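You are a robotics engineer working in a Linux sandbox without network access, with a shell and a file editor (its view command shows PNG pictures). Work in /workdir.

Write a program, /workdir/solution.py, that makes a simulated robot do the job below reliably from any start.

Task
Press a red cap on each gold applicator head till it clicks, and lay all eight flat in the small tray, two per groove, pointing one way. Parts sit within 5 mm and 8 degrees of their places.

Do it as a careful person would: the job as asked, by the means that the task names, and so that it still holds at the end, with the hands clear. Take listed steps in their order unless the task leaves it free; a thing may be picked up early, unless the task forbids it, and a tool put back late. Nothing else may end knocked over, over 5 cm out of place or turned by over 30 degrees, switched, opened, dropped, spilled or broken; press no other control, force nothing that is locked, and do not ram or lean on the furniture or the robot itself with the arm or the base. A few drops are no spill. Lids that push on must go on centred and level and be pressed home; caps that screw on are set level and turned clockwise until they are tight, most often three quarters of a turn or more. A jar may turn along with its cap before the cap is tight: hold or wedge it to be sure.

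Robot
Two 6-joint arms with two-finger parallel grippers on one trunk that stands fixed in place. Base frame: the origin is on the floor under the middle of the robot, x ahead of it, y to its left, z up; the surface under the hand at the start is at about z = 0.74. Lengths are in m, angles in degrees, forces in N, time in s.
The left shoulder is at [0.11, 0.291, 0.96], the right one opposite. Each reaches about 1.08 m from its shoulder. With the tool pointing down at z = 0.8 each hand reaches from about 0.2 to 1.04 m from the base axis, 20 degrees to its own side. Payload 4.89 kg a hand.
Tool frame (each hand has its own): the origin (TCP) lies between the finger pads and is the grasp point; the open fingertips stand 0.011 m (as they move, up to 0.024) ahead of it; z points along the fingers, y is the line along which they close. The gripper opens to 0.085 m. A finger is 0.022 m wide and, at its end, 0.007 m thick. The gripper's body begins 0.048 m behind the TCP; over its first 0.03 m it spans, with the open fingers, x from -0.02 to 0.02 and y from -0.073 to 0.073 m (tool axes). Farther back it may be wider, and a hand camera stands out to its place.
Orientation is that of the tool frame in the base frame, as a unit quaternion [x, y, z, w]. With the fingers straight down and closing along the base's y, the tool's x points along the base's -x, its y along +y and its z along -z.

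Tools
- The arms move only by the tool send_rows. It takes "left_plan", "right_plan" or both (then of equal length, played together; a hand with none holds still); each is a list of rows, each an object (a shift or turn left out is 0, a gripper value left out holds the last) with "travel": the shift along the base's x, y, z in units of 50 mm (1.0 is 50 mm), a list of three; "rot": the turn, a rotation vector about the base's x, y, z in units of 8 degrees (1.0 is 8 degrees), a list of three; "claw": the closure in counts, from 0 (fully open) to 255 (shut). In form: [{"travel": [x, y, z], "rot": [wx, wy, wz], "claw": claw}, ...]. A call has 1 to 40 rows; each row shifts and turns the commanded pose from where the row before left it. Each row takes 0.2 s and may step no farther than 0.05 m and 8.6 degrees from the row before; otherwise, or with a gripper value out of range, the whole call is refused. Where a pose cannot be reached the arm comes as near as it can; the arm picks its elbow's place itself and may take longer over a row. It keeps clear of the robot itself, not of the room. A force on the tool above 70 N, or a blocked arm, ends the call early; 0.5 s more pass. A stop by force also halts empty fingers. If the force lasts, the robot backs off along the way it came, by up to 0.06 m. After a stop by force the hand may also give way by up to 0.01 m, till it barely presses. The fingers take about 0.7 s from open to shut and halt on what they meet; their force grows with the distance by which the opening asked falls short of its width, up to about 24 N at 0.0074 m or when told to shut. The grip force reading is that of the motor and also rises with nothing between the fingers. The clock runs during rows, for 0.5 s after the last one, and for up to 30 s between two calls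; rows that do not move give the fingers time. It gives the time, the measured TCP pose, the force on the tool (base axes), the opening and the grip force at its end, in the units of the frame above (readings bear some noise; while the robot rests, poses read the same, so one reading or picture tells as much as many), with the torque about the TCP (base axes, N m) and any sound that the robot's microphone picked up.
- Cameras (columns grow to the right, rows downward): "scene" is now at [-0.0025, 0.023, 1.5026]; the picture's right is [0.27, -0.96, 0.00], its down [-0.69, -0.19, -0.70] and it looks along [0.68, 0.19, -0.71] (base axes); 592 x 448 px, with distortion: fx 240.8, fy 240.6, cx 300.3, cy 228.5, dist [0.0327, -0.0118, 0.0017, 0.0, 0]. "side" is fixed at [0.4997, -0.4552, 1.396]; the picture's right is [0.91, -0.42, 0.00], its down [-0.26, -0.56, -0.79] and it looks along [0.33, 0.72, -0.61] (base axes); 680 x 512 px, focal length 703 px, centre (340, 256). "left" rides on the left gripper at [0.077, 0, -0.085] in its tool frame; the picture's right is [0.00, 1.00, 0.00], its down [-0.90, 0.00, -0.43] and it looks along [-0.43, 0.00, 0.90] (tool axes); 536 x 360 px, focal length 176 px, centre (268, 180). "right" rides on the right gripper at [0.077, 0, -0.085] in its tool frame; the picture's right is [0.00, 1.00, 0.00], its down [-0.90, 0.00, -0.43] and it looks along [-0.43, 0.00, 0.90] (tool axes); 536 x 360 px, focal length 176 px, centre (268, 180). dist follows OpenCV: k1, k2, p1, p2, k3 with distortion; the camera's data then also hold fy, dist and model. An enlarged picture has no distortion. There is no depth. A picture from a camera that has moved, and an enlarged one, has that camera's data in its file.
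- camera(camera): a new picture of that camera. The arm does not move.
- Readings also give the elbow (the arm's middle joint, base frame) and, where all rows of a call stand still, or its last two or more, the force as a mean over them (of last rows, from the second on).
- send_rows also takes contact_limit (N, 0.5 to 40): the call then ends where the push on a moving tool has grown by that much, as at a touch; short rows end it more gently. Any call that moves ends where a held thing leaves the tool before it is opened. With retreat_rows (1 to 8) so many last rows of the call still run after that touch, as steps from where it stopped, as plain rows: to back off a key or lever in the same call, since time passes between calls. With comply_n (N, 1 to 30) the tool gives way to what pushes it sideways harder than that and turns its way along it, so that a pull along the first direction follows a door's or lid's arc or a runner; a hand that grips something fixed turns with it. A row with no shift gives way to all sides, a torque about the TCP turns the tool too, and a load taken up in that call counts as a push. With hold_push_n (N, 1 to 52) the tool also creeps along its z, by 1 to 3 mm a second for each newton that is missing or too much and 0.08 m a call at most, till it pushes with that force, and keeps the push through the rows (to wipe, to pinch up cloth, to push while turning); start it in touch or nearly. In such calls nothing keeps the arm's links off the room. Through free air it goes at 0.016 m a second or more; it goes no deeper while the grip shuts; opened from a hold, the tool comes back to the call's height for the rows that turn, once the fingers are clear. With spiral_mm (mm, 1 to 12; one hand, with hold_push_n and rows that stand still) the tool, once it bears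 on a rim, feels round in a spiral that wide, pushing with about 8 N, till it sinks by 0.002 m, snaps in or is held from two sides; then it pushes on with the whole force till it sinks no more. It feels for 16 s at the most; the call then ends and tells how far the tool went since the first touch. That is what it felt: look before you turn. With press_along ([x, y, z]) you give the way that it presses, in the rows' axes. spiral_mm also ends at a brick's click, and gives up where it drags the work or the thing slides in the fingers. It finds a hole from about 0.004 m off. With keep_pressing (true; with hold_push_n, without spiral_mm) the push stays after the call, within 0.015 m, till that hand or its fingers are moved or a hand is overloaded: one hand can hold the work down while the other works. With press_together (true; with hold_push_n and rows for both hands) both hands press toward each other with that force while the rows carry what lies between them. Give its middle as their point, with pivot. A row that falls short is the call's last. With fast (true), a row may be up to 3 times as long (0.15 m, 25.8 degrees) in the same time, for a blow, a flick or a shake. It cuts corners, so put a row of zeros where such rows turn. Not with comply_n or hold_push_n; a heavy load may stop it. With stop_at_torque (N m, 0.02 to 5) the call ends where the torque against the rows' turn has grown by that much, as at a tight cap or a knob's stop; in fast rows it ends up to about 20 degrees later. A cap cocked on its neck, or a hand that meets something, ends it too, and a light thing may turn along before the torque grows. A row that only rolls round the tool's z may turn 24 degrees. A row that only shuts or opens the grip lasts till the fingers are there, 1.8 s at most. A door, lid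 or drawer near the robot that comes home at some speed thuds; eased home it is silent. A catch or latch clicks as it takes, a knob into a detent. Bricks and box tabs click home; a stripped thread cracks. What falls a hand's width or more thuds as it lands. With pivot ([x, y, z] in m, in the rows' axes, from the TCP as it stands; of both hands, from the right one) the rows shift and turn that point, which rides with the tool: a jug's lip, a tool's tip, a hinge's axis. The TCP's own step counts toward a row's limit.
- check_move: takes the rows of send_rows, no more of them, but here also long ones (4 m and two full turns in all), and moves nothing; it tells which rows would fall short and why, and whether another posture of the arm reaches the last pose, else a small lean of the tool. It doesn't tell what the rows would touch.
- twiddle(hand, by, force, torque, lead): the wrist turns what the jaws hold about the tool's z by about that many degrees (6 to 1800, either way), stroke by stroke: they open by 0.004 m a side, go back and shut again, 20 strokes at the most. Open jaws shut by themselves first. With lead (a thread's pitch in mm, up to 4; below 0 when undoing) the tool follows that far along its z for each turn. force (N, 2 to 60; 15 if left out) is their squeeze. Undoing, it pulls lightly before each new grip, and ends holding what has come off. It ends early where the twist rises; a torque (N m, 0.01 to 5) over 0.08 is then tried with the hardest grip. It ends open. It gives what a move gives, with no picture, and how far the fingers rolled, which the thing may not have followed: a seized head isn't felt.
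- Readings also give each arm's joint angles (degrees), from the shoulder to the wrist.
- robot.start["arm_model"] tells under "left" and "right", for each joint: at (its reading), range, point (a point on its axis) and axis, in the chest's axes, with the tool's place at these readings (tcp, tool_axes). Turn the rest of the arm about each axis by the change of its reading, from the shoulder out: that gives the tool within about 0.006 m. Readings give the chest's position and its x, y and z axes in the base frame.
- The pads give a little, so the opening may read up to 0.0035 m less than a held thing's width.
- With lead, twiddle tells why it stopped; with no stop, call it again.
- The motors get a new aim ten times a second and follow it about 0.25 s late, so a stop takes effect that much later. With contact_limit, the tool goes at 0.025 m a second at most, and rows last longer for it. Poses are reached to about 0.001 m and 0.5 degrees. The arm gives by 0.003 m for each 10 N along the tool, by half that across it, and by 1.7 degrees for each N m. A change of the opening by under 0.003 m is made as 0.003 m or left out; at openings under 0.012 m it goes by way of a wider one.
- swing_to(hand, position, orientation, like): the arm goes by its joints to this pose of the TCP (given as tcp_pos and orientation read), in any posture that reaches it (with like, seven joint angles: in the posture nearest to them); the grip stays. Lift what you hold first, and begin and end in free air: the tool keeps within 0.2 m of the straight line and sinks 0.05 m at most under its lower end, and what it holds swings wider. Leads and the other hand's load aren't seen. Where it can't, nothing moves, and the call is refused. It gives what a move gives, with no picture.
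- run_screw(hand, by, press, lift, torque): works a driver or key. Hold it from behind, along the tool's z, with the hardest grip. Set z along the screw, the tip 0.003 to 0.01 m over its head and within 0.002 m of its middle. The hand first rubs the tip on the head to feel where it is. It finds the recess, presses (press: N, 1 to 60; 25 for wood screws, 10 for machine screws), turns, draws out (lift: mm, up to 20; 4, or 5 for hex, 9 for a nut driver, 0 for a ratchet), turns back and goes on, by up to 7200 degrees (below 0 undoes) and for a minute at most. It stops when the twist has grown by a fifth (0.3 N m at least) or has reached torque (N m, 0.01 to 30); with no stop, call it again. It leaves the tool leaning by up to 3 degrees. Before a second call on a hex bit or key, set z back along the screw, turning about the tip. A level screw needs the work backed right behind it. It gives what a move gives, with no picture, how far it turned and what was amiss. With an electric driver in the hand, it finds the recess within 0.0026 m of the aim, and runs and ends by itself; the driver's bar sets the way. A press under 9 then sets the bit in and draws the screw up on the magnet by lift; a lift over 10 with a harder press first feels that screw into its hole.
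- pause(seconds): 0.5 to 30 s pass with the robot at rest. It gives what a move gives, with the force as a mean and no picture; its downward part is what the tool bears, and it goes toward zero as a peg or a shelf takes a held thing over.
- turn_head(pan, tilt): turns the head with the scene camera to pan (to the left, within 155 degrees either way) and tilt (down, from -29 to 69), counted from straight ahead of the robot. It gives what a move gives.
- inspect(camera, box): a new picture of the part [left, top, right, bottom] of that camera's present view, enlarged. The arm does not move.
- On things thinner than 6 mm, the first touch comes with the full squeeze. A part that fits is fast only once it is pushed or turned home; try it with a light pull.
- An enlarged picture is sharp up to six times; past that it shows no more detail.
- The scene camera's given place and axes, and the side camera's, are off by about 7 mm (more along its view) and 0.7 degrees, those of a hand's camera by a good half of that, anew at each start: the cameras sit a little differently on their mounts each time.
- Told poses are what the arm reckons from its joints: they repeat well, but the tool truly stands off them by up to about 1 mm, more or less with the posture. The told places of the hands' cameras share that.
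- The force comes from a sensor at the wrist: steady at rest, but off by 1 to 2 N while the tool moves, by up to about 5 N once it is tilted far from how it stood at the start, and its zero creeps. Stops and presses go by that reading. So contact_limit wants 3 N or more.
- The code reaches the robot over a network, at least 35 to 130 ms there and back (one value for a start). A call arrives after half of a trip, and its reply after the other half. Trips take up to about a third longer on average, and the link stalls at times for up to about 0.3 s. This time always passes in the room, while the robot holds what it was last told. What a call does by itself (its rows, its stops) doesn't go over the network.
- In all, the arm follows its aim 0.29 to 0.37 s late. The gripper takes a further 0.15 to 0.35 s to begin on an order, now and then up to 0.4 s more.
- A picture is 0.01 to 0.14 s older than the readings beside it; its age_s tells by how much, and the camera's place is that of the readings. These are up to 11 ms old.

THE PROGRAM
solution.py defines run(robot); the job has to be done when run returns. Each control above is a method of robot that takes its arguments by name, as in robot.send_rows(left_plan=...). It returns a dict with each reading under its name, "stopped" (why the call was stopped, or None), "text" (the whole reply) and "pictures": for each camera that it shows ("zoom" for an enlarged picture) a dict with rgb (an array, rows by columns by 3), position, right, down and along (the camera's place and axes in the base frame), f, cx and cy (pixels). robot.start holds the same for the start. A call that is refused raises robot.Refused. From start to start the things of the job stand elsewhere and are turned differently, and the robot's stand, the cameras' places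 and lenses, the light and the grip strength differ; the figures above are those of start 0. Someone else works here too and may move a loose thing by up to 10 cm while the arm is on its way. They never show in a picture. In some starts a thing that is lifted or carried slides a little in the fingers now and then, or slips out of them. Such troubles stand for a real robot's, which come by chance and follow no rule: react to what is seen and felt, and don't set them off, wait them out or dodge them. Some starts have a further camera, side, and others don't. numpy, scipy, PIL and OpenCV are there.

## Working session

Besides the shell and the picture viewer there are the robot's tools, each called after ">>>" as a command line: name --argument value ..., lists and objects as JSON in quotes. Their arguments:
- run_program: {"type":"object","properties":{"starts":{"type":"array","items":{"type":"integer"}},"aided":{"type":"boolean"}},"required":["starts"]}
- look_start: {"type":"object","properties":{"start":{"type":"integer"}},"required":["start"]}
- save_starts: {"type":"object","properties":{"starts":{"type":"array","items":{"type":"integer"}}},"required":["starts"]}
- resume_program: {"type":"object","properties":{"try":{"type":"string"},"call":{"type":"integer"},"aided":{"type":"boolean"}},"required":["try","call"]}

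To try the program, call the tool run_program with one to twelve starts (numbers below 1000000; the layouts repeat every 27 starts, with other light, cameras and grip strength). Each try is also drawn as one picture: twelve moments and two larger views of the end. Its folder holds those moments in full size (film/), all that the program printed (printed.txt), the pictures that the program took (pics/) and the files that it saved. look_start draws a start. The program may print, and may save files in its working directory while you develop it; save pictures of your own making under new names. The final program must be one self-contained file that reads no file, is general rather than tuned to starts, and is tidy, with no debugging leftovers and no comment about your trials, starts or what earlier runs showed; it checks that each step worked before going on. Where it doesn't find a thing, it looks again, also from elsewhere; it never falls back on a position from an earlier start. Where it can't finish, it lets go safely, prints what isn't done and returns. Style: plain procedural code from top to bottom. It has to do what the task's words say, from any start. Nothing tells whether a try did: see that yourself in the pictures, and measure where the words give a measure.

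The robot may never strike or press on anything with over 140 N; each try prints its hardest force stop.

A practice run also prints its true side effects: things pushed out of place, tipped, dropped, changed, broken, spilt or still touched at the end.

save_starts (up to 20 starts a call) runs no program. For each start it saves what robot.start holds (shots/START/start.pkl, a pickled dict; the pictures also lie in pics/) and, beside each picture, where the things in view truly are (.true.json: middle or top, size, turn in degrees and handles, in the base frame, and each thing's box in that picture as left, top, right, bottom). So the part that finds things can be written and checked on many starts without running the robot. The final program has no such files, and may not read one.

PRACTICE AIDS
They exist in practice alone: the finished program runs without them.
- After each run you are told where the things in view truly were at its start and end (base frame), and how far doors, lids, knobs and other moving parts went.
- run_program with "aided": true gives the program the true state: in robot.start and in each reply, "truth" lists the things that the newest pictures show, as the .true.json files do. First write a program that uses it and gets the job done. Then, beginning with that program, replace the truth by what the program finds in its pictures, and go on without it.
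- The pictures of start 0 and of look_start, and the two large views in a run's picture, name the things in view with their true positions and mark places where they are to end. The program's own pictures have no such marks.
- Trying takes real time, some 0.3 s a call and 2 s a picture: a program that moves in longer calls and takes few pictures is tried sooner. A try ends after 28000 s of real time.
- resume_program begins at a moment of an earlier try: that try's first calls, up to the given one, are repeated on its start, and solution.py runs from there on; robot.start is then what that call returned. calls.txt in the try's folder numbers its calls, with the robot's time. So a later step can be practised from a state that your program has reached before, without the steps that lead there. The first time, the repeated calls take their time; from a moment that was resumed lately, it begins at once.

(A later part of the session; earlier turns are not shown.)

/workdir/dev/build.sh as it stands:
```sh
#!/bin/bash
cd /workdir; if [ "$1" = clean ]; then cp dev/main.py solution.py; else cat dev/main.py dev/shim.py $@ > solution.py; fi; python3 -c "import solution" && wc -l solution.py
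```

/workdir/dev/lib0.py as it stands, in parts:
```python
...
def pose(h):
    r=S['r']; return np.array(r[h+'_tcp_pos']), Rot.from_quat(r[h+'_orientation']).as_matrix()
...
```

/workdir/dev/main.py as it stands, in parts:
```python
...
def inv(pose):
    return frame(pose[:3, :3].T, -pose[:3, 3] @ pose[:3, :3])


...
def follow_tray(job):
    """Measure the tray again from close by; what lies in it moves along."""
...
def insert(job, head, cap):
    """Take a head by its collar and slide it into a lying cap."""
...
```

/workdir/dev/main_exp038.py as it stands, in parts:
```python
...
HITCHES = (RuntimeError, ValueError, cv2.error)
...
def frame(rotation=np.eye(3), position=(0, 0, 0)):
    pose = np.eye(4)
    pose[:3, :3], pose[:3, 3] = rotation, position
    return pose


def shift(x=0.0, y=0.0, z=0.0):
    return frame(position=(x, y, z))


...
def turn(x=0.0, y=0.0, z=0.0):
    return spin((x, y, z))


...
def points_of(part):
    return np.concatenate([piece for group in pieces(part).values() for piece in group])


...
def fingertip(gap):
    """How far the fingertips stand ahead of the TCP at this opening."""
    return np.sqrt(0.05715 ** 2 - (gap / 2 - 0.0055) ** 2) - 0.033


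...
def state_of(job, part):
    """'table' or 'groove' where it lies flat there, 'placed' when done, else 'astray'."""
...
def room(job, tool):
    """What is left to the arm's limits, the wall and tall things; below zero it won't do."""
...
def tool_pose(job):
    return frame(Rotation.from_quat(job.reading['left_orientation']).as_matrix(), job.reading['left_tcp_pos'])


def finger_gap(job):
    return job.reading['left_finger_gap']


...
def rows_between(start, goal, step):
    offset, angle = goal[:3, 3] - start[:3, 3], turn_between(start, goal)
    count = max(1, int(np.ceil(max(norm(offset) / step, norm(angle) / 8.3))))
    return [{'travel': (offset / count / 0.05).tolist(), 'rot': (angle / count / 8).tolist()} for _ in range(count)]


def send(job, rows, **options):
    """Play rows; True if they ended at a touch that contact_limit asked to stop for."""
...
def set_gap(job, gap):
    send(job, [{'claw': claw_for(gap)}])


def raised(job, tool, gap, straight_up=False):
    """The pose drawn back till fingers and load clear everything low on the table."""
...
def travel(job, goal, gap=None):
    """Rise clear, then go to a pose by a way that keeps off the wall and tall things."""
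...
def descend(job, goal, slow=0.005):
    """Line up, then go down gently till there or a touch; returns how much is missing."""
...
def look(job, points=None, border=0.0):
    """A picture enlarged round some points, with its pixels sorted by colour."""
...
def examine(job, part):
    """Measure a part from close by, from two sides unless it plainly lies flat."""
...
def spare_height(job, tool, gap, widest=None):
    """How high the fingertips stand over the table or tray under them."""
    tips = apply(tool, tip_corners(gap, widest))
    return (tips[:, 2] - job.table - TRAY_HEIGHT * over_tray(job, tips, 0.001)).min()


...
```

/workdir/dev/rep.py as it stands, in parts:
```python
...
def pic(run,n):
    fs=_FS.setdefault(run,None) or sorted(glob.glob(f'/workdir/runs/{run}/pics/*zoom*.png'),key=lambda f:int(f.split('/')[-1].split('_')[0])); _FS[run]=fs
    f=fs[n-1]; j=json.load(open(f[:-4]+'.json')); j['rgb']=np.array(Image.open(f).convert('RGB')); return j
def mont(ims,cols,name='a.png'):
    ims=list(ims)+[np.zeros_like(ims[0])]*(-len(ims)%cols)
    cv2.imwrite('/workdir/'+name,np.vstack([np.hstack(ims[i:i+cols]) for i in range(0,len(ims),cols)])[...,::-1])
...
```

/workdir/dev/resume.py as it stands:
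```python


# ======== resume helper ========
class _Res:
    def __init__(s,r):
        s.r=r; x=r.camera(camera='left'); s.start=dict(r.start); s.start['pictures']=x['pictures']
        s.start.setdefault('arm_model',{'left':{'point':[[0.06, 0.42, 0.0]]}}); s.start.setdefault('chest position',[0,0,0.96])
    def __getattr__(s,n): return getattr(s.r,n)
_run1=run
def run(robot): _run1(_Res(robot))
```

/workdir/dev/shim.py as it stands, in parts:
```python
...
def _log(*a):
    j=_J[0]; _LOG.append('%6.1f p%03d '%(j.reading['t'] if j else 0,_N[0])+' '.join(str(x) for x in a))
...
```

View /workdir/runs/039_start829/film.png

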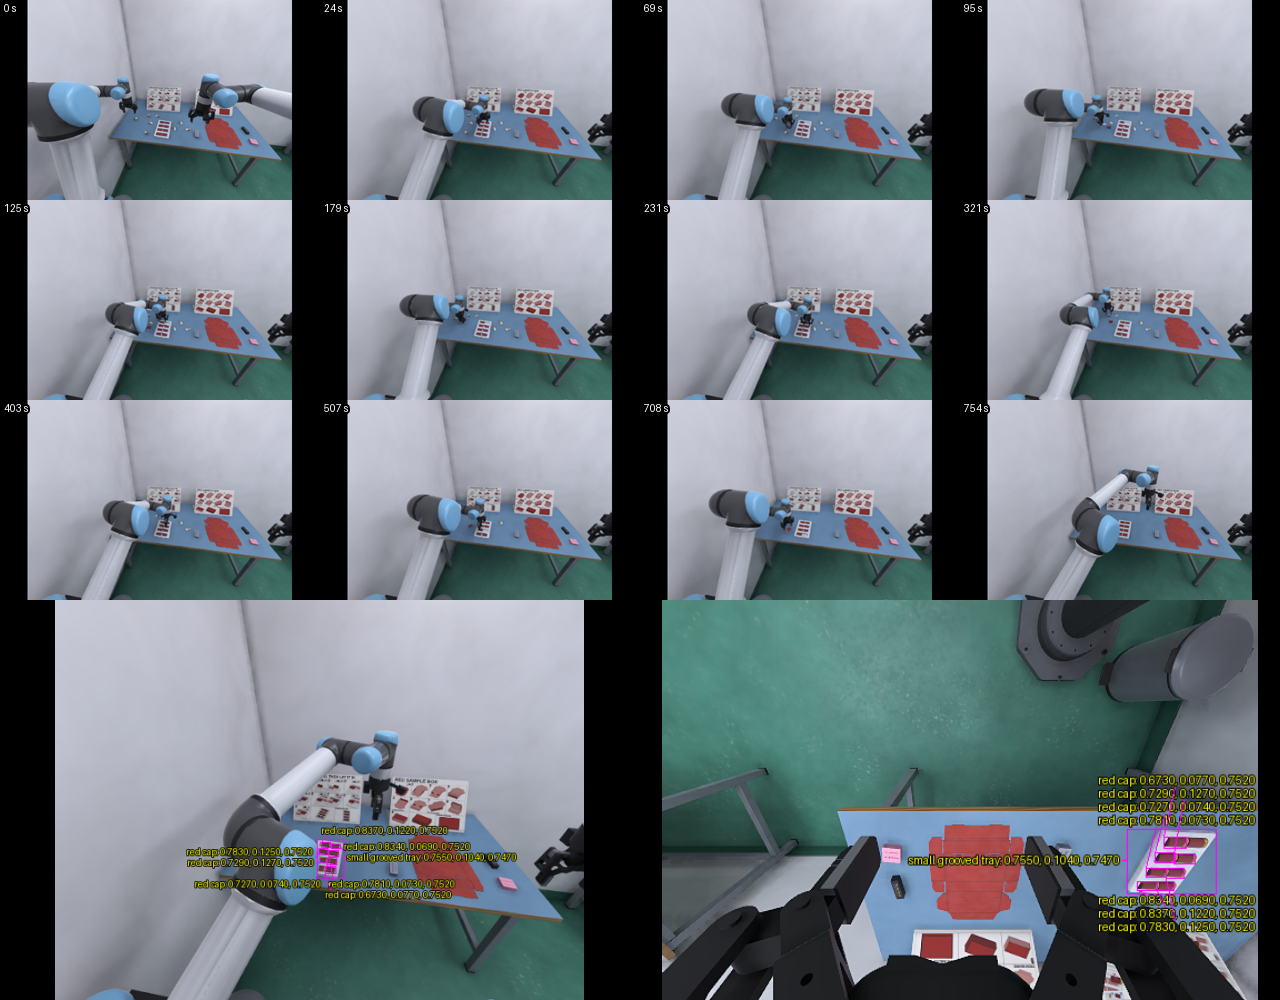

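```bash
cd /workdir/runs/039_start829 && awk '{printf "%s:%s:%s ", $1,$2,substr($4,1,1)}' calls.txt | fold -w 200; echo; ls pics | grep png | tr '\n' ' ' | cut -c1-600; cat ../../dev/rep.py
```

```text
1:2.5:s 2:5.2:s 3:5.3:i 4:8.7:s 5:12.9:s 6:14.0:s 7:16.9:s 8:16.9:i 9:18.5:s 10:18.5:i 11:21.9:s 12:21.9:i 13:24.3:s 14:24.4:i 15:27.1:s 16:27.2:i 17:32.4:s 18:32.4:i 19:34.8:s 20:34.9:i 21:37.0:s 22:
37.1:i 23:39.3:s 24:39.3:i 25:39.5:i 26:45.8:i 27:46.2:i 28:46.6:i 29:47.0:i 30:47.4:i 31:50.0:s 32:50.1:i 33:50.2:i 34:50.6:i 35:54.3:s 36:54.4:i 37:54.6:i 38:58.6:s 39:58.7:i 40:61.8:s 41:63.1:s 42:
65.9:s 43:69.4:s 44:70.5:s 45:71.8:s 46:75.5:s 47:75.6:i 48:82.1:s 49:82.2:i 50:85.6:s 51:87.8:s 52:95.0:s 53:95.0:i 54:95.1:i 55:99.0:s 56:100.2:s 57:103.5:s 58:105.0:s 59:109.1:s 60:109.2:i 61:112.9
:s 62:118.6:s 63:119.9:s 64:122.5:s 65:122.5:i 66:125.4:s 67:126.7:s 68:130.0:s 69:133.7:s 70:134.8:s 71:136.1:s 72:138.4:s 73:138.5:i 74:142.0:s 75:144.2:s 76:146.8:s 77:146.9:i 78:147.0:i 79:150.5:s
 80:151.8:s 81:153.3:s 82:153.4:i 83:156.1:s 84:156.1:i 85:159.4:s 86:159.5:i 87:163.1:s 88:165.3:s 89:169.2:s 90:169.3:i 91:169.4:i 92:173.3:s 93:174.4:s 94:177.9:s 95:179.2:s 96:187.6:s 97:187.6:i 9
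8:191.3:s 99:197.0:s 100:198.1:s 101:206.7:s 102:206.7:i 103:210.2:s 104:212.2:s 105:215.5:s 106:215.6:i 107:215.7:i 108:219.2:s 109:221.1:s 110:222.6:s 111:222.7:i 112:226.2:s 113:226.3:i 114:229.4:s
 115:230.9:s 116:233.6:s 117:237.3:s 118:238.4:s 119:239.7:s 120:243.7:s 121:243.7:i 122:246.8:s 123:246.9:i 124:250.6:s 125:252.6:s 126:257.1:s 127:257.2:i 128:257.4:i 129:261.0:s 130:262.1:s 131:265
.4:s 132:266.8:s 133:270.7:s 134:270.7:i 135:274.4:s 136:280.1:s 137:281.2:s 138:284.2:s 139:284.3:i 140:287.3:s 141:289.3:s 142:291.8:s 143:295.5:s 144:296.6:s 145:297.9:s 146:301.2:s 147:301.3:i 148
:304.8:s 149:306.8:s 150:309.7:s 151:309.7:i 152:309.9:i 153:313.3:s 154:314.6:s 155:316.1:s 156:316.2:i 157:318.1:s 158:318.2:i 159:321.0:s 160:321.1:i 161:324.6:s 162:326.8:s 163:334.7:s 164:334.7:i
 165:334.9:i 166:338.7:s 167:339.8:s 168:343.3:s 169:344.8:s 170:348.7:s 171:348.8:i 172:350.5:s 173:354.0:s 174:356.0:s 175:360.1:s 176:360.2:i 177:360.3:i 178:361.2:i 179:361.6:i 180:362.1:i 181:365
.4:s 182:365.5:i 183:365.7:i 184:369.4:s 185:369.5:i 186:369.7:i 187:373.6:s 188:373.7:i 189:377.4:s 190:383.1:s 191:384.4:s 192:388.6:s 193:388.6:i 194:392.1:s 195:394.0:s 196:396.8:s 197:396.8:i 198
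:396.9:i 199:400.4:s 200:401.7:s 201:403.2:s 202:403.3:i 203:406.9:s 204:407.0:i 205:410.1:s 206:411.4:s 207:415.9:s 208:419.4:s 209:420.6:s 210:421.6:s 211:430.0:s 212:430.1:i 213:433.6:s 214:433.7:i
 215:437.4:s 216:439.5:s 217:443.7:s 218:443.7:i 219:443.9:i 220:447.9:s 221:449.1:s 222:452.6:s 223:453.9:s 224:458.1:s 225:458.1:i 226:461.8:s 227:467.5:s 228:468.8:s 229:472.4:s 230:472.5:i 231:475
.6:s 232:477.5:s 233:480.6:s 234:484.3:s 235:485.4:s 236:486.8:s 237:489.7:s 238:489.8:i 239:493.3:s 240:495.4:s 241:499.9:s 242:500.0:i 243:500.1:i 244:503.6:s 245:505.1:s 246:506.6:s 247:506.6:i 248
:509.2:s 249:509.3:i 250:511.3:s 251:511.4:i 252:515.1:s 253:517.2:s 254:523.9:s 255:524.0:i 256:524.1:i 257:528.0:s 258:529.1:s 259:532.6:s 260:534.0:s 261:537.9:s 262:538.0:i 263:541.7:s 264:547.4:s
 265:548.7:s 266:552.9:s 267:552.9:i 268:556.4:s 269:558.5:s 270:561.6:s 271:561.6:i 272:561.8:i 273:565.2:s 274:566.5:s 275:568.0:s 276:568.1:i 277:571.7:s 278:571.7:i 279:573.3:s 280:576.2:s 281:577
.5:s 282:580.6:s 283:584.8:s 284:585.9:s 285:587.2:s 286:591.2:s 287:591.2:i 288:594.4:s 289:594.4:i 290:598.3:s 291:600.3:s 292:604.8:s 293:604.9:i 294:605.0:i 295:609.0:s 296:610.1:s 297:613.4:s 298
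:614.7:s 299:623.3:s 300:623.3:i 301:627.0:s 302:632.8:s 303:634.0:s 304:639.2:s 305:639.3:i 306:642.4:s 307:643.6:s 308:646.8:s 309:650.4:s 310:651.5:s 311:652.8:s 312:656.8:s 313:656.8:i 314:660.3:s
 315:662.5:s 316:665.6:s 317:665.6:i 318:665.8:i 319:669.2:s 320:670.5:s 321:672.0:s 322:672.1:i 323:674.6:s 324:674.6:i 325:680.9:s 326:680.9:i 327:684.8:s 328:687.0:s 329:689.9:s 330:689.9:i 331:690
.1:i 332:693.9:s 333:695.0:s 334:698.3:s 335:699.6:s 336:708.2:s 337:708.2:i 338:712.0:s 339:717.7:s 340:719.0:s 341:727.5:s 342:727.6:i 343:731.1:s 344:733.2:s 345:736.4:s 346:736.4:i 347:736.5:i 348
:740.0:s 349:741.3:s 350:742.8:s 351:742.9:i 352:745.5:s 353:745.6:i 354:745.8:i 355:749.1:s 356:749.2:i 357:752.5:s 358:752.6:i 359:753.9:s 
000_left.png 000_right.png 000_scene.png 000_side.png 004_zoom.png 010_zoom.png 013_zoom.png 015_zoom.png 018_zoom.png 020_zoom.png 023_zoom.png 025_zoom.png 027_zoom.png 030_zoom.png 031_zoom.png 032_zoom.png 034_zoom.png 035_zoom.png 036_zoom.png 037_zoom.png 039_zoom.png 040_zoom.png 041_zoom.png 044_zoom.png 045_zoom.png 047_zoom.png 058_zoom.png 061_zoom.png 067_zoom.png 068_zoom.png 076_zoom.png 082_zoom.png 092_zoom.png 097_zoom.png 098_zoom.png 103_zoom.png 105_zoom.png 108_zoom.png 113_zoom.png 114_zoom.png 121_zoom.png 128_zoom.png 132_zoom.png 133_zoom.png 138_zoom.png 140_zoom.png 
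import sys,glob,json,pickle; sys.path.insert(0,'/workdir/dev')
from main import *
import main
from PIL import Image
np.set_printoptions(precision=2,suppress=True,linewidth=200)
_FS={}
def pic(run,n):
    fs=_FS.setdefault(run,None) or sorted(glob.glob(f'/workdir/runs/{run}/pics/*zoom*.png'),key=lambda f:int(f.split('/')[-1].split('_')[0])); _FS[run]=fs
    f=fs[n-1]; j=json.load(open(f[:-4]+'.json')); j['rgb']=np.array(Image.open(f).convert('RGB')); return j
def mont(ims,cols,name='a.png'):
    ims=list(ims)+[np.zeros_like(ims[0])]*(-len(ims)%cols)
    cv2.imwrite('/workdir/'+name,np.vstack([np.hstack(ims[i:i+cols]) for i in range(0,len(ims),cols)])[...,::-1])
def fake(picture,reading,mount=np.zeros(6),cast=None,tray=None,table=0.74,parts=()):
    job=SimpleNamespace(robot=SimpleNamespace(inspect=lambda **k:{'pictures':{'zoom':picture}}),reading=reading,table=table,mount=mount,cast=cast,tray=tray,parts=list(parts),held=None,troubles=[],failed_grasps=[],lens=SimpleNamespace(size=(536,360)),shoulder=np.array([.06,.42,.96]))
    return job,look(job)
def draw(view,sights,part,im=None,tol=0.5):
    im=view.rgb.copy() if im is None else im
    for s in sights:
        E=np.concatenate(list(s.edges.values()))
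        for e,r in zip(E,misfits([s],part)): cv2.circle(im,tuple(np.round(e).astype(int).tolist()),1,(255,0,255) if r>tol else (0,0,255) if r<-tol else (0,255,0),-1)
    for g in pieces(part).values():
        for p in g: cv2.polylines(im,[cv2.convexHull(np.round(project(view.camera,p)).astype('i4'))],True,(255,255,0),1)
    return im
def ps(p): return '%s%s yaw %.1f up %.2f out %.1f err %.2f'%(p.kind,p.pose[:3,3]*1000,yaw_of(p.pose),p.pose[2,2],p.out*1000,p.error)

_RC={}
def rec(run):
    if run not in _RC: _RC[run]=pickle.load(open(f'/workdir/runs/{run}/rec.pkl','rb'))
    return _RC[run]
def replay(run,n):
    r=rec(run)[n-1]; job,v=fake(pic(run,n),r['reading'],r['mount'],r['cast'],r['tray'],r['table'],r['parts']); job.held=r['held']; return job,v,r
def truepart(t):
    k='head' if 'head' in t['name'] else 'cap'
    return new_part(k,shift(*t['centre'])@turn(z=t['yaw']-90)@turn(y=t['tilt']-90))
```

```bash
cd /workdir && python3 - <<'E'
import sys; sys.path.insert(0,'dev')
from rep import *
L=[l.split() for l in open('runs/039_start829/calls.txt')]
ins=[int(l[0]) for l in L if l[3]=='inspect']
ims=[]
for c in (160,164,165,171,176,177,178,179,180,188,193,197):
    p=pic('039_start829',ins.index(c)+1); im=cv2.resize(p['rgb'],(420,282)); cv2.putText(im,str(c),(5,20),0,0.7,(255,255,0),2); ims.append(im)
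mont(ims,3)
E
```

```text
(no output)
```

View /workdir/a.png

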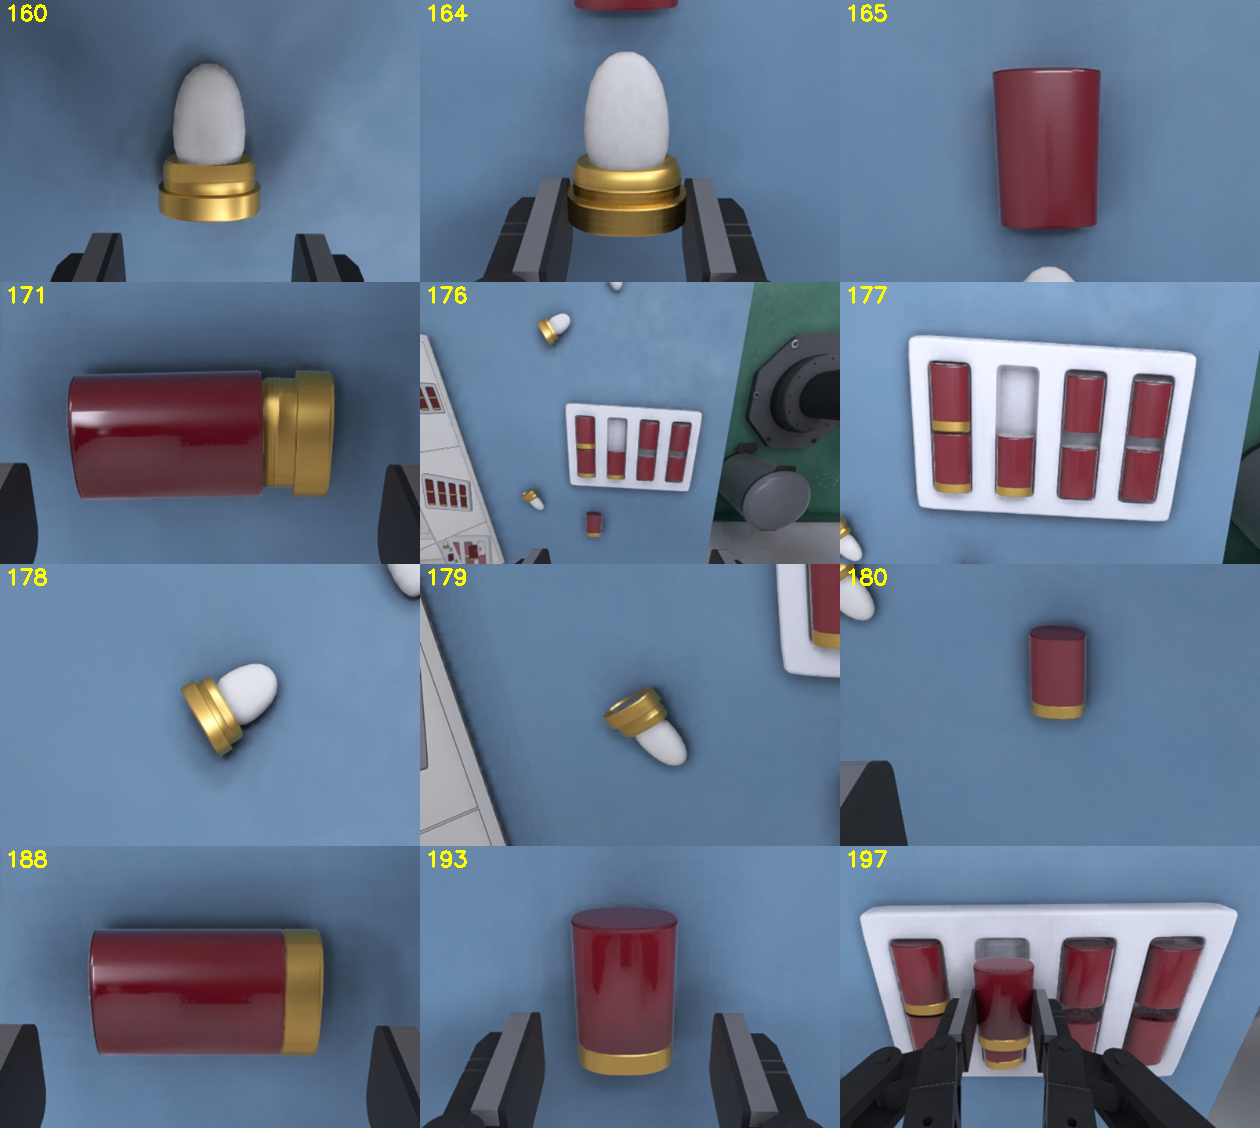

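```bash
cd /workdir && cp solution.py dev/final_039.py && cat dev/dragtest.py; cat dev/lg.sh; diff dev/main_035.py dev/main_exp038.py; cat > dev/sidetest.py <<'E'


# ======== side grip test ========
def next_step(job):
    caps=[p for p in job.parts if p.kind=='cap' and state_of(job,p)=='groove']
    cap=caps[0]
    for depth_extra,asked,pitch in ((0.0,0.0245,0),(0.0,0.027,0),(0.001,0.0245,0),(0.0,0.0245,25),(0.0,0.0,0)):
        closing=cap.pose[:3,1]
        opts=[]
        for s in (1,-1):
            sq=frame(np.c_[np.cross(s*closing,(0,0,-1)),s*closing,(0,0,-1)],cap.pose[:3,3])@turn(y=pitch)
            tool=sq@shift(z=-fingertip(0.030))
            tool=shift(z=-spare_height(job,tool,0.030,0.036))@tool
            opts.append((room(job,tool),s,tool))
        tool=max(opts)[2]
        travel(job,raised(job,tool,0.036),0.036)
        examine(job,cap)
        m=descend(job,shift(z=-0.003)@tool,slow=0.008)
        here=tool_pose(job)
        send(job,rows_between(here,shift(z=(tool[2,3]-0.003+m)-here[2,3]+0.0006-depth_extra)@here,0.002)+[{},{}])
        _log('TEST at dz %.1f'%((tool_pose(job)[2,3]-tool[2,3])*1000),'F',job.reading['left_wrist_force'])
        try:
            set_gap(job,asked)
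            send(job,[{},{},{}]); _log('TEST closed F',job.reading['left_wrist_force'],'gap %.1f'%(finger_gap(job)*1000))
            here=tool_pose(job)
            send(job,rows_between(here,shift(z=0.004)@here,0.001)+[{}]); _log('TEST up 4 gap %.1f'%(finger_gap(job)*1000))
            send(job,rows_between(here,shift(z=0.016)@here,0.004)+[{},{},{}]); _log('TEST up 20 gap %.1f'%(finger_gap(job)*1000))
            look(job,points_of(cap),0.03)
            if finger_gap(job)>asked+0.001:
                descend(job,shift(z=0.001)@here)
        except HITCHES as e: _log('TEST hitch',e)
        set_gap(job,0.036)
    raise KeyError('done')
E
bash dev/build.sh dev/resume.py dev/sidetest.py
```

```text
# ======== test of draw_out ========
def _drag_test(robot):
    start = robot.start
    job = SimpleNamespace(robot=robot, reading=start, table=0.74, mount=np.zeros(6), cast=None, tray=None,
                          parts=[], held=None, troubles=[], failed_grasps=[])
    job.shoulder = np.add(start['chest position'], start['arm_model']['left']['point'][0])
    job.lens = camera_of(start['pictures']['left'], job.mount)
    job.lens.pose = inv(tool_pose(job)) @ job.lens.pose
    park_right_arm(robot); prepare(job); survey(job)
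    move_aside(job,[p for p in job.parts if p.kind=='cap'][0])
    for p in [p for p in job.parts if state_of(job,p)=='table']:
        try:
            approach(job,p,'move'); b=p.pose.copy()
            _log('DRAW',_ps(p)); draw_out(job,p); _log('  expect',_ps(p),'way',(p.pose[:3,3]-b[:3,3])*1000,'rel',wrap(np.degrees(np.arctan2(*(p.pose[1::-1,3]-b[1::-1,3])))-yaw_of(b)))
            approach(job,p,'move')
        except HITCHES as e:
            _log('  lost',_true(p))
_run=_drag_test
_wrap('send',lambda job,r,b,dt,rows,**k:k.get('hold_push_n') and _log('   push',job.reading['left_tcp_pos'],job.reading['left_wrist_force'],job.reading['stopped']))
#!/bin/bash
# log without survey listings
grep -v "^ *[0-9.]* p[0-9]*        " /workdir/runs/$1/log.txt | cut -c1-${2:-190}
1154,1155c1154,1167
< def way_out(job, part):
<     """The shift that takes a part toward the most open stretch of table."""
---
> def touch_top(job, crest, yaws, gap, way=np.eye(4)):
>     """Set the fingertips on the top of something, as upright as room allows before and after a shift."""
>     options = [pointing_down(crest, yaw, pitch) @ shift(z=-fingertip(gap))
>                for pitch in (0, 5, -5, 10, -10, 15, -15, 20, -20) for yaw in yaws]
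>     tool = next((tool for tool in options if min(room(job, tool), room(job, way @ tool)) > 0), None)
>     if tool is None:
>         raise RuntimeError('a part cannot be reached')
>     travel(job, raised(job, tool, gap), gap)
>     descend(job, tool @ shift(z=0.004), slow=0.01)
>     send(job, [{}] * 6, hold_push_n=4)
> 
> 
> def draw_out(job, part):
>     """Draw a hemmed-in part toward the most open stretch of table, under the shut fingertips."""
1161,1166c1173
<     return shift(*0.04 * ways[space.sum(1).argmax()])
< 
< 
< def draw_out(job, part):
<     """Press the shut fingertips lightly on a hemmed-in part and draw it into the open."""
<     way = way_out(job, part)
---
>     way = shift(*0.04 * ways[space.sum(1).argmax()])
1168,1175c1175,1176
<     options = [pointing_down(crest, yaw, pitch) @ shift(z=-fingertip(0))
<                for pitch in (0, 10, -10, 20, -20) for yaw in sorted(range(-180, 180, 30), key=abs)]
<     tool = next((tool for tool in options if min(room(job, tool), room(job, way @ tool)) > 0), None)
<     if tool is None:
<         raise RuntimeError('a %s cannot be reached' % part.kind)
<     travel(job, raised(job, tool, 0.0), 0.0)
<     descend(job, tool @ shift(z=0.004), slow=0.01)
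<     send(job, [{}] + rows_between(tool_pose(job), way @ tool_pose(job), 0.003), hold_push_n=3)
---
>     touch_top(job, crest, sorted(range(-180, 180, 30), key=abs), 0.0, way)
>     send(job, rows_between(tool_pose(job), way @ tool_pose(job), 0.003), hold_push_n=3)
1178a1180,1199
> def joint_in_groove(job, part):
>     """The middle and width of the gap between two parts that lie low in this part's groove, or None."""
>     inside = in_groove(job, groove_of(job, part))
>     if len(inside) != 2 or any(p.pose[2, 3] > job.table + 0.015 for p in inside):
>         return None
>     right, left = sorted((apply(inv(job.tray.pose), points_of(p))[:, 1] for p in inside), key=np.mean)
>     return (left.min() + right.max()) / 2, left.min() - right.max()
> 
> 
> def spread(job, part, middle, width):
>     """Set a fingertip on each of two parts that lie close in a groove, and open the hand to part them."""
>     groove, yaw = groove_of(job, part), yaw_of(job.tray.pose)
>     crest = apply(job.tray.pose, [GROOVES[groove], middle, GROOVE_FLOOR + THICKNESS])
>     touch_top(job, crest, (yaw, yaw + 180), 0.018)
>     _log('   pressing', job.reading['left_wrist_force'], job.reading['left_tcp_pos'], middle, width)
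>     set_gap(job, 0.018 + 0.015 - width)
>     _log('   pressing', job.reading['left_wrist_force'], job.reading['left_tcp_pos'])
>     raise RuntimeError('spread')
> 
> 
1183c1204
<     # Where every grasp is awkward, drawing the part out and grasping it are tried by turns.
---
>     # Where every grasp is awkward, making room and grasping all the same are tried by turns.
1185c1206,1209
<     if awkward and state_of(job, part) == state and not over_tray(job, part.pose[:3, 3]):
---
>     if state_of(job, part) != state:
>         return
>     joint = joint_in_groove(job, part)
>     if awkward and not over_tray(job, part.pose[:3, 3]):
1186a1211,1212
>     elif awkward and joint and joint[1] < 0.011:
>         spread(job, part, *joint)
1508 solution.py
```

>>> resume_program --try "036_start702" --call 519 --aided true

```text
start 702: the program ran to its end; ended at 1082 s after 82 calls; force stops 0; side effects: none; picture: runs/040_start702/film.png
truly, at the start (base frame, m): small grooved tray middle [0.672, 0.231, 0.747], turned -89.0 degrees; gold applicator head middle [0.768, 0.378, 0.747], turned 66.0 degrees; gold applicator head middle [0.592, 0.114, 0.747], turned 163.0 degrees; gold applicator head middle [0.599, 0.386, 0.747], turned 157.0 degrees; gold applicator head middle [0.877, 0.15, 0.747], turned 109.0 degrees; gold applicator head middle [0.718, 0.045, 0.747], turned -5.0 degrees; gold applicator head middle [0.78, 0.118, 0.747], turned 180.0 degrees; gold applicator head middle [0.659, 0.082, 0.747], turned -168.0 degrees; gold applicator head middle [0.836, 0.361, 0.747], turned 169.0 degrees; red cap middle [0.752, 0.26, 0.752], turned 1.0 degrees; red cap middle [0.753, 0.206, 0.752], turned 1.0 degrees; red cap middle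 [0.698, 0.259, 0.752], turned 1.0 degrees; red cap middle [0.699, 0.201, 0.752], turned 1.0 degrees; red cap middle [0.644, 0.259, 0.752], turned 1.0 degrees; red cap middle [0.645, 0.203, 0.752], turned 1.0 degrees; red cap middle [0.59, 0.255, 0.752], turned 1.0 degrees
truly, at the end (base frame, m): small grooved tray middle [0.686, 0.229, 0.747], turned -89.0 degrees; gold applicator head middle [0.605, 0.205, 0.752], turned 1.0 degrees; gold applicator head middle [0.713, 0.206, 0.752], turned 1.0 degrees; gold applicator head middle [0.712, 0.259, 0.752], turned 1.0 degrees; gold applicator head middle [0.718, 0.045, 0.747], turned -5.0 degrees; gold applicator head middle [0.78, 0.118, 0.747], turned 180.0 degrees; red cap middle [0.766, 0.258, 0.752], turned 1.0 degrees; red cap middle [0.767, 0.214, 0.752], turned 1.0 degrees; red cap middle [0.713, 0.199, 0.752], turned 1.0 degrees; red cap middle [0.712, 0.252, 0.752], turned 1.0 degrees; red cap middle [0.659, 0.197, 0.752], turned 1.0 degrees; red cap middle [0.658, 0.251, 0.752], turned 1.0 degrees; red cap middle [0.605, 0.198, 0.752], turned 1.0 degrees; red cap middle [0.604, 0.249, 0.752], turned 1.0 degrees; leaflet middle [1.041, 0.147, 0.873], turned -90.0 degrees; blending stick carton middle [0.626, -0.115, 0.75], turned -6.0 degrees
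truly, parts that move: red sample box right front ear turns from 90 (shut) to 0 (open) degrees: -0 at the start, -0 to -0 on the way, -0 at the end
Traceback (most recent call last):
  File "solution.py", line 1461, in run
    try: _run(_Proxy(robot))
         ~~~~^^^^^^^^^^^^^^^
  File "solution.py", line 1353, in run
    step = next_step(job)
  File "solution.py", line 1508, in next_step
    raise KeyError('done')
KeyError: 'done'
```

```bash
cd /workdir && cat runs/040_start702/log.txt | cut -c1-200 | tail -70
```

```text
 941.4 p001 seek tray[674.3 229.7 740. ] yaw 0.5 up 1.00 out 0.0 err 0.64
 950.0 p001    descend missing 8.0 err [ 0.1 -0.2  8. ] F [-0.3, -0.4, 0.6]
 950.0 p001 table 740.0
 972.7 p009 calibrated [-2.5, 1.14, -2.64, 0.2, 0.04, -0.61] tray[671.4 228.2 740. ] yaw 1.1 up 1.00 out 0.0 err inf cpu 0.8
1004.4 p015 SURVEY tray[671.8 227.7 740. ] yaw 1.1 up 1.00 out 0.0 err 0.13 wall [  0. 100.] 0.684 {'head': 2, 'cap': 2, 'pair': 6} cpu 23.6
1004.4 p015        pair[699.3 202.3 752. ] yaw -89.1 up 1.00 out 0.0 err 0.13 placed
1004.4 p015        pair[645.1 201.1 752. ] yaw -88.9 up 1.00 out 0.0 err 0.17 placed
1004.4 p015        pair[591.  202.2 752. ] yaw -89.1 up 1.00 out 0.0 err 0.22 placed
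1004.4 p015        pair[589.3 253.2 752. ] yaw -89.2 up 1.00 out 0.0 err 0.20 placed
1004.4 p015        pair[643.6 254.5 752. ] yaw -89.0 up 1.00 out 0.0 err 0.16 placed
1004.4 p015        pair[698.2 255.6 752. ] yaw -88.8 up 1.00 out 0.0 err 0.21 placed
1004.4 p015        cap[753.2 209.4 752. ] yaw -88.9 up 1.00 out 0.0 err 0.14 groove
1004.4 p015        cap[752.3 256.9 752. ] yaw -88.9 up 1.00 out 0.0 err 0.23 groove
1004.4 p015        head[717.8  43.8 746.8] yaw -95.2 up 0.99 out 0.0 err 0.15 table
1004.4 p015        head[780.5 117.5 746.8] yaw 89.6 up 0.99 out 0.0 err 0.16 table
1010.3 p016   examine cap[752.8 208.8 752. ] yaw -89.0 up 1.00 out 0.0 err 0.15 groove moved [-0.4 -0.6  0. ] 0.1 mouth  TRUE-est [ 0.2  1.2 -0. ] dyaw -0.0 tilt 90 (est 90)
1014.8 p016    descend missing 2.4 err [ 0.2 -0.6  2.4] F [-0.3, -0.2, 0.8]
1016.1 p016 TEST at dz 0.4 F [0.1, 0.0, 0.5]
1017.4 p016    gap asked 24.5 got 26.8 force 7.4
1018.7 p016 TEST closed F [-1.0, 0.4, 4.4] gap 26.4
1020.5 p016 !! in send : stopped in row 6 (left hand): the held thing left the tool; the commanded pose is now the measured one 
1020.5 p016 TEST hitch stopped in row 6 (left hand): the held thing left the tool; the commanded pose is now the measured one
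1021.8 p016    gap asked 36.0 got 35.2 force 0.2
1023.3 p017   examine cap[752.8 208.3 752. ] yaw -89.2 up 1.00 out 0.0 err 0.12 groove moved [-0.  -0.5  0. ] 0.2 mouth  TRUE-est [ 1.2  1.7 -0. ] dyaw 0.2 tilt 90 (est 90)
1027.7 p017    descend missing 2.6 err [0.5 0.5 2.6] F [-0.1, 0.2, 0.6]
1029.0 p017 TEST at dz 0.6 F [0.1, 0.3, 0.1]
1030.3 p017    gap asked 27.0 got 27.6 force 2.3
1031.5 p017 TEST closed F [0.1, 0.1, 3.1] gap 27.6
1033.4 p017 TEST up 4 gap 26.4
1035.7 p017 TEST up 20 gap 26.4
1037.2 p018    gap asked 36.0 got 35.2 force 0.1
1038.2 p019   examine cap[752.3 208.4 752. ] yaw -89.2 up 1.00 out 0.0 err 0.13 groove moved [-0.5  0.1  0. ] 0.1 mouth  TRUE-est [ 0.7  1.6 -0. ] dyaw 0.2 tilt 90 (est 90)
1042.7 p019    descend missing 2.7 err [-0.1 -0.3  2.7] F [-0.3, 0.5, 0.3]
1044.0 p019 TEST at dz -0.3 F [-0.2, 0.4, 0.5]
1046.0 p019    gap asked 24.5 got 27.9 force 10.1
1047.3 p019 TEST closed F [0.7, 0.8, 3.9] gap 27.9
1049.2 p019 TEST up 4 gap 27.2
1051.5 p019 TEST up 20 gap 26.8
1052.4 p020 !! in send : stopped in row 2 (left hand): the held thing left the tool; the commanded pose is now the measured one 
1052.4 p020 TEST hitch stopped in row 2 (left hand): the held thing left the tool; the commanded pose is now the measured one
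1053.9 p020    gap asked 36.0 got 35.6 force 0.0
1055.8 p021   examine cap[750.8 213.1 752. ] yaw -89.7 up 1.00 out 0.0 err 0.13 groove moved [-1.6  4.7  0. ] 0.5 mouth  TRUE-est [0.2 0.9 1. ] dyaw -0.3 tilt 90 (est 90)
1060.5 p021    descend missing 2.5 err [ 0.4 -1.4  2.5] F [-1.7, -0.1, 1.9]
1061.8 p021 TEST at dz 0.3 F [-1.5, -0.3, 1.6]
1063.1 p021    gap asked 24.5 got 27.9 force 9.4
1064.4 p021 TEST closed F [-2.2, 0.2, 3.8] gap 27.9
1066.3 p021 !! in send : stopped in row 6 (left hand): the held thing left the tool; the commanded pose is now the measured one 
1066.3 p021 TEST hitch stopped in row 6 (left hand): the held thing left the tool; the commanded pose is now the measured one
1067.5 p021    gap asked 36.0 got 35.6 force 0.1
1069.7 p022   examine cap[752.6 212.3 752. ] yaw -88.9 up 1.00 out 0.0 err 0.49 groove moved [ 1.8 -0.8  0. ] 0.8 mouth  TRUE-est [0.4 1.7 1. ] dyaw -0.1 tilt 90 (est 90)
1074.4 p022    descend missing 2.6 err [-0.7  0.7  2.6] F [-0.1, 0.0, 0.7]
1075.7 p022 TEST at dz 0.6 F [-0.1, -0.1, 0.2]
1077.1 p022    gap asked 0.0 got 15.2 force 25.4
1078.4 p022 TEST closed F [-4.8, 0.2, 16.7] gap 14.8
1080.4 p022 !! in send : stopped in row 6 (left hand): the held thing left the tool; the commanded pose is now the measured one 
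1080.4 p022 TEST hitch stopped in row 6 (left hand): the held thing left the tool; the commanded pose is now the measured one
1081.7 p022    gap asked 36.0 got 36.0 force 0.2
Traceback (most recent call last):
  File "solution.py", line 1461, in run
    try: _run(_Proxy(robot))
         ~~~~^^^^^^^^^^^^^^^
  File "solution.py", line 1353, in run
    step = next_step(job)
  File "solution.py", line 1508, in next_step
    raise KeyError('done')
KeyError: 'done'

1081.7 p022 real 165 cpu 26
```

```bash
cd /workdir && cat > dev/sidetest.py <<'E'


# ======== side grip test ========
def next_step(job):
    caps=[p for p in job.parts if p.kind=='cap' and state_of(job,p)=='groove']
    cap=caps[0]; sgn=-1
    for press,asked,lift in ((0.001,0.0245,0.002),(0.002,0.0245,0.002),(0.002,0.027,0.002),(0.003,0.0245,0.002),(0.003,0.026,0.002),(0.002,0.022,0.002),(0.002,0.0245,0.02),(0.003,0.027,0.02)):
        closing=cap.pose[:3,1]
        def plan():
            opts=[]
            for s in (1,-1):
                closing=cap.pose[:3,1]
                sq=frame(np.c_[np.cross(s*closing,(0,0,-1)),s*closing,(0,0,-1)],cap.pose[:3,3])
                tool=sq@shift(z=-fingertip(0.030))
                tool=shift(z=-spare_height(job,tool,0.030,0.036))@tool
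                opts.append((room(job,tool),s,tool))
            return max(opts)[2]
        travel(job,raised(job,plan(),0.036),0.036)
        follow_tray(job); examine(job,cap)
        _log('TEST cap in tray',(inv(job.tray.pose)@cap.pose)[:3,3]*1000)
        tool=plan()
        m=descend(job,shift(z=-0.003)@tool,slow=0.008)
        here=tool_pose(job)
        send(job,rows_between(here,shift(z=tool[2,3]-here[2,3]-press)@here,0.001)+[{},{}])
        _log('TEST',press,asked,lift,'at dz %.1f'%((tool_pose(job)[2,3]-tool[2,3])*1000),'F',job.reading['left_wrist_force'])
        try:
            set_gap(job,asked)
            _log('TEST closed F',job.reading['left_wrist_force'],'gap %.1f'%(finger_gap(job)*1000),'dz %.1f'%((tool_pose(job)[2,3]-tool[2,3])*1000))
            here=tool_pose(job); up=shift(z=tool[2,3]+lift-here[2,3])@here
            send(job,rows_between(here,up,0.002)+[{},{}]); _log('TEST up gap %.1f'%(finger_gap(job)*1000),'dz %.1f'%((tool_pose(job)[2,3]-tool[2,3])*1000))
            here=tool_pose(job)
            send(job,rows_between(here,shift(*sgn*0.007*job.tray.pose[:3,1])@here,0.002)+[{},{}]); _log('TEST slid gap %.1f'%(finger_gap(job)*1000))
            if lift>0.005:
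                send(job,[{}]*15); _log('TEST waited gap %.1f'%(finger_gap(job)*1000)); look(job,points_of(cap),0.03)
                descend(job,shift(z=0.002-lift)@tool_pose(job))
        except HITCHES as e: _log('TEST hitch',e)
        set_gap(job,0.036)
        cap.pose=shift(*sgn*0.005*job.tray.pose[:3,1])@cap.pose
        sgn=-sgn
    travel(job,raised(job,tool_pose(job),0.036),0.036)
    follow_tray(job); examine(job,cap)
    _log('TEST cap in tray',(inv(job.tray.pose)@cap.pose)[:3,3]*1000)
    raise KeyError('done')
E
bash dev/build.sh dev/resume.py dev/sidetest.py
```

```text
1518 solution.py
```

>>> resume_program --try "036_start702" --call 519 --aided true

```text
start 702: the program ran to its end; ended at 1123 s after 115 calls; force stops 0; side effects: none; picture: runs/041_start702/film.png
truly, at the start (base frame, m): small grooved tray middle [0.672, 0.231, 0.747], turned -89.0 degrees; gold applicator head middle [0.768, 0.378, 0.747], turned 66.0 degrees; gold applicator head middle [0.592, 0.114, 0.747], turned 163.0 degrees; gold applicator head middle [0.599, 0.386, 0.747], turned 157.0 degrees; gold applicator head middle [0.877, 0.15, 0.747], turned 109.0 degrees; gold applicator head middle [0.718, 0.045, 0.747], turned -5.0 degrees; gold applicator head middle [0.78, 0.118, 0.747], turned 180.0 degrees; gold applicator head middle [0.659, 0.082, 0.747], turned -168.0 degrees; gold applicator head middle [0.836, 0.361, 0.747], turned 169.0 degrees; red cap middle [0.752, 0.26, 0.752], turned 1.0 degrees; red cap middle [0.753, 0.206, 0.752], turned 1.0 degrees; red cap middle [0.698, 0.259, 0.752], turned 1.0 degrees; red cap middle [0.699, 0.201, 0.752], turned 1.0 degrees; red cap middle [0.644, 0.259, 0.752], turned 1.0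 degrees; red cap middle [0.645, 0.203, 0.752], turned 1.0 degrees; red cap middle [0.59, 0.255, 0.752], turned 1.0 degrees
truly, at the end (base frame, m): small grooved tray middle [0.669, 0.229, 0.747], turned -89.0 degrees; gold applicator head middle [0.588, 0.206, 0.752], turned 1.0 degrees; gold applicator head middle [0.696, 0.206, 0.752], turned 1.0 degrees; gold applicator head middle [0.695, 0.259, 0.752], turned 1.0 degrees; gold applicator head middle [0.718, 0.045, 0.747], turned -5.0 degrees; gold applicator head middle [0.78, 0.118, 0.747], turned 180.0 degrees; red cap middle [0.749, 0.257, 0.752], turned 1.0 degrees; red cap middle [0.751, 0.208, 0.753], turned 1.0 degrees; red cap middle [0.696, 0.199, 0.752], turned 1.0 degrees; red cap middle [0.695, 0.252, 0.752], turned 1.0 degrees; red cap middle [0.642, 0.198, 0.752], turned 1.0 degrees; red cap middle [0.641, 0.252, 0.752], turned 1.0 degrees; red cap middle [0.588, 0.199, 0.752], turned 1.0 degrees; red cap middle [0.587, 0.25, 0.752], turned 1.0 degrees; leaflet middle [1.041, 0.147, 0.873], turned -90.0 degrees; blending stick carton middle [0.626, -0.115, 0.75], turned -6.0 degrees
truly, parts that move: red sample box right front ear turns from 90 (shut) to 0 (open) degrees: -0 at the start, -0 to -0 on the way, -0 at the end
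Traceback (most recent call last):
  File "solution.py", line 1461, in run
    try: _run(_Proxy(robot))
         ~~~~^^^^^^^^^^^^^^^
  File "solution.py", line 1353, in run
    step = next_step(job)
  File "solution.py", line 1518, in next_step
    raise KeyError('done')
KeyError: 'done'
```

```bash
cd /workdir && grep -E "TEST|tray tray|!!" runs/041_start702/log.txt | cut -c1-170
```

```text
1009.7 p016   tray tray[671.3 228.4 740. ] yaw 1.0 up 1.00 out 0.0 err 0.40 moved [-0.5  0.6  0. ] 0.01  TRUE-est [0.7 0.6 7. ] dyaw -0.0 tilt 0 (est 90)
1009.7 p017 TEST cap in tray [ 81.2 -21.   12. ]
1016.1 p017 TEST 0.001 0.0245 0.002 at dz -0.6 F [-0.4, 0.0, 0.8]
1017.4 p017 TEST closed F [-0.7, 0.4, 4.3] gap 27.9 dz 1.5
1018.7 p017 TEST up gap 28.3 dz 1.6
1020.5 p017 TEST slid gap 27.2
1023.6 p018   tray tray[672.  222.8 740. ] yaw 0.9 up 1.00 out 0.0 err 0.29 moved [ 0.7 -5.5  0. ] 0.11  TRUE-est [1.  1.2 7. ] dyaw 0.1 tilt 0 (est 90)
1023.6 p019 TEST cap in tray [ 81.1 -21.2  12. ]
1029.8 p019 TEST 0.002 0.0245 0.002 at dz -0.4 F [-0.8, 0.3, 2.7]
1031.1 p019 TEST closed F [0.6, 1.3, 6.9] gap 29.3 dz 0.8
1032.4 p019 TEST up gap 28.3 dz 1.4
1034.3 p019 TEST slid gap 27.9
1037.9 p020   tray tray[671.2 228.3 740. ] yaw 1.2 up 1.00 out 0.0 err 0.35 moved [-0.8  5.5  0. ] 0.29  TRUE-est [0.8 0.7 7. ] dyaw -0.2 tilt 0 (est 90)
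1037.9 p021 TEST cap in tray [ 81.1 -21.5  12. ]
1044.0 p021 TEST 0.002 0.027 0.002 at dz -0.7 F [-0.7, 0.4, 3.0]
1045.3 p021 TEST closed F [-0.4, 0.2, 5.5] gap 30.0 dz 0.1
1046.5 p021 TEST up gap 28.9 dz 1.1
1048.4 p021 TEST slid gap 28.3
1051.4 p022   tray tray[670. 224. 740.] yaw 0.8 up 1.00 out 0.0 err 0.30 moved [-1.2 -4.3  0. ] 0.43  TRUE-est [1. 1. 7.] dyaw 0.2 tilt 0 (est 90)
1051.4 p023 TEST cap in tray [ 81.2 -22.8  12. ]
1057.8 p023 TEST 0.003 0.0245 0.002 at dz -0.7 F [-1.4, 0.7, 4.9]
1059.9 p023 TEST closed F [-1.3, 0.4, 8.5] gap 28.3 dz 1.4
1061.2 p023 TEST up gap 28.3 dz 1.4
1063.1 p023 TEST slid gap 27.9
1067.6 p024   tray tray[669.5 229.1 740. ] yaw 1.0 up 1.00 out 0.0 err 0.31 moved [-0.5  5.1  0. ] 0.29  TRUE-est [1.5 0.9 7. ] dyaw -0.0 tilt 0 (est 90)
1067.6 p025 TEST cap in tray [ 81.5 -23.   12. ]
1074.0 p025 TEST 0.003 0.026 0.002 at dz -0.6 F [-1.1, 0.0, 5.0]
1075.3 p025 TEST closed F [-1.0, 0.1, 7.3] gap 29.6 dz 0.2
1076.6 p025 TEST up gap 29.3 dz 0.9
1078.5 p025 TEST slid gap 28.9
1081.7 p026   tray tray[669.5 224.  740. ] yaw 0.9 up 1.00 out 0.0 err 0.36 moved [ 0.1 -5.1  0. ] 0.15  TRUE-est [0.5 1.  7. ] dyaw 0.1 tilt 0 (est 90)
1081.7 p027 TEST cap in tray [ 81.  -23.1  12. ]
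1088.0 p027 TEST 0.002 0.022 0.002 at dz -0.6 F [-0.6, 0.3, 3.3]
1090.3 p027 TEST closed F [0.1, 0.0, 10.2] gap 25.6 dz 3.1
1091.6 p027 TEST up gap 25.2 dz 3.1
1093.4 p027 TEST slid gap 25.2
1098.0 p028   tray tray[670.  228.3 740. ] yaw 1.0 up 1.00 out 0.0 err 0.32 moved [0.5 4.3 0. ] 0.12  TRUE-est [1.  0.7 7. ] dyaw -0.0 tilt 0 (est 90)
1098.0 p029 TEST cap in tray [ 81.  -22.4  12. ]
1104.0 p029 TEST 0.002 0.0245 0.02 at dz -0.6 F [0.2, 0.0, 3.0]
1105.5 p029 TEST closed F [-0.4, 0.4, 5.6] gap 28.9 dz 1.0
1107.3 p029 !! in send : stopped in row 7 (left hand): the held thing left the tool; the commanded pose is now the measured one 
1107.3 p029 TEST hitch stopped in row 7 (left hand): the held thing left the tool; the commanded pose is now the measured one
1110.0 p030   tray tray[668.7 228.1 740. ] yaw 0.9 up 1.00 out 0.0 err 0.26 moved [-1.3 -0.2  0. ] 0.08  TRUE-est [1.3 0.9 7. ] dyaw 0.1 tilt 0 (est 90)
1110.0 p031 TEST cap in tray [ 81.3 -22.9  12. ]
1116.3 p031 TEST 0.003 0.027 0.02 at dz -0.7 F [-1.2, 0.4, 4.6]
1118.4 p031 TEST closed F [-1.1, 0.1, 6.7] gap 29.6 dz 0.2
1119.8 p031 !! in send : stopped in row 6 (left hand): the held thing left the tool; the commanded pose is now the measured one 
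1119.8 p031 TEST hitch stopped in row 6 (left hand): the held thing left the tool; the commanded pose is now the measured one
1122.6 p032   tray tray[668.2 227.9 740. ] yaw 1.0 up 1.00 out 0.0 err 0.20 moved [-0.5 -0.2  0. ] 0.03  TRUE-est [0.8 1.1 7. ] dyaw 0.0 tilt 0 (est 90)
1122.6 p033 TEST cap in tray [ 81.6 -23.1  12. ]
```

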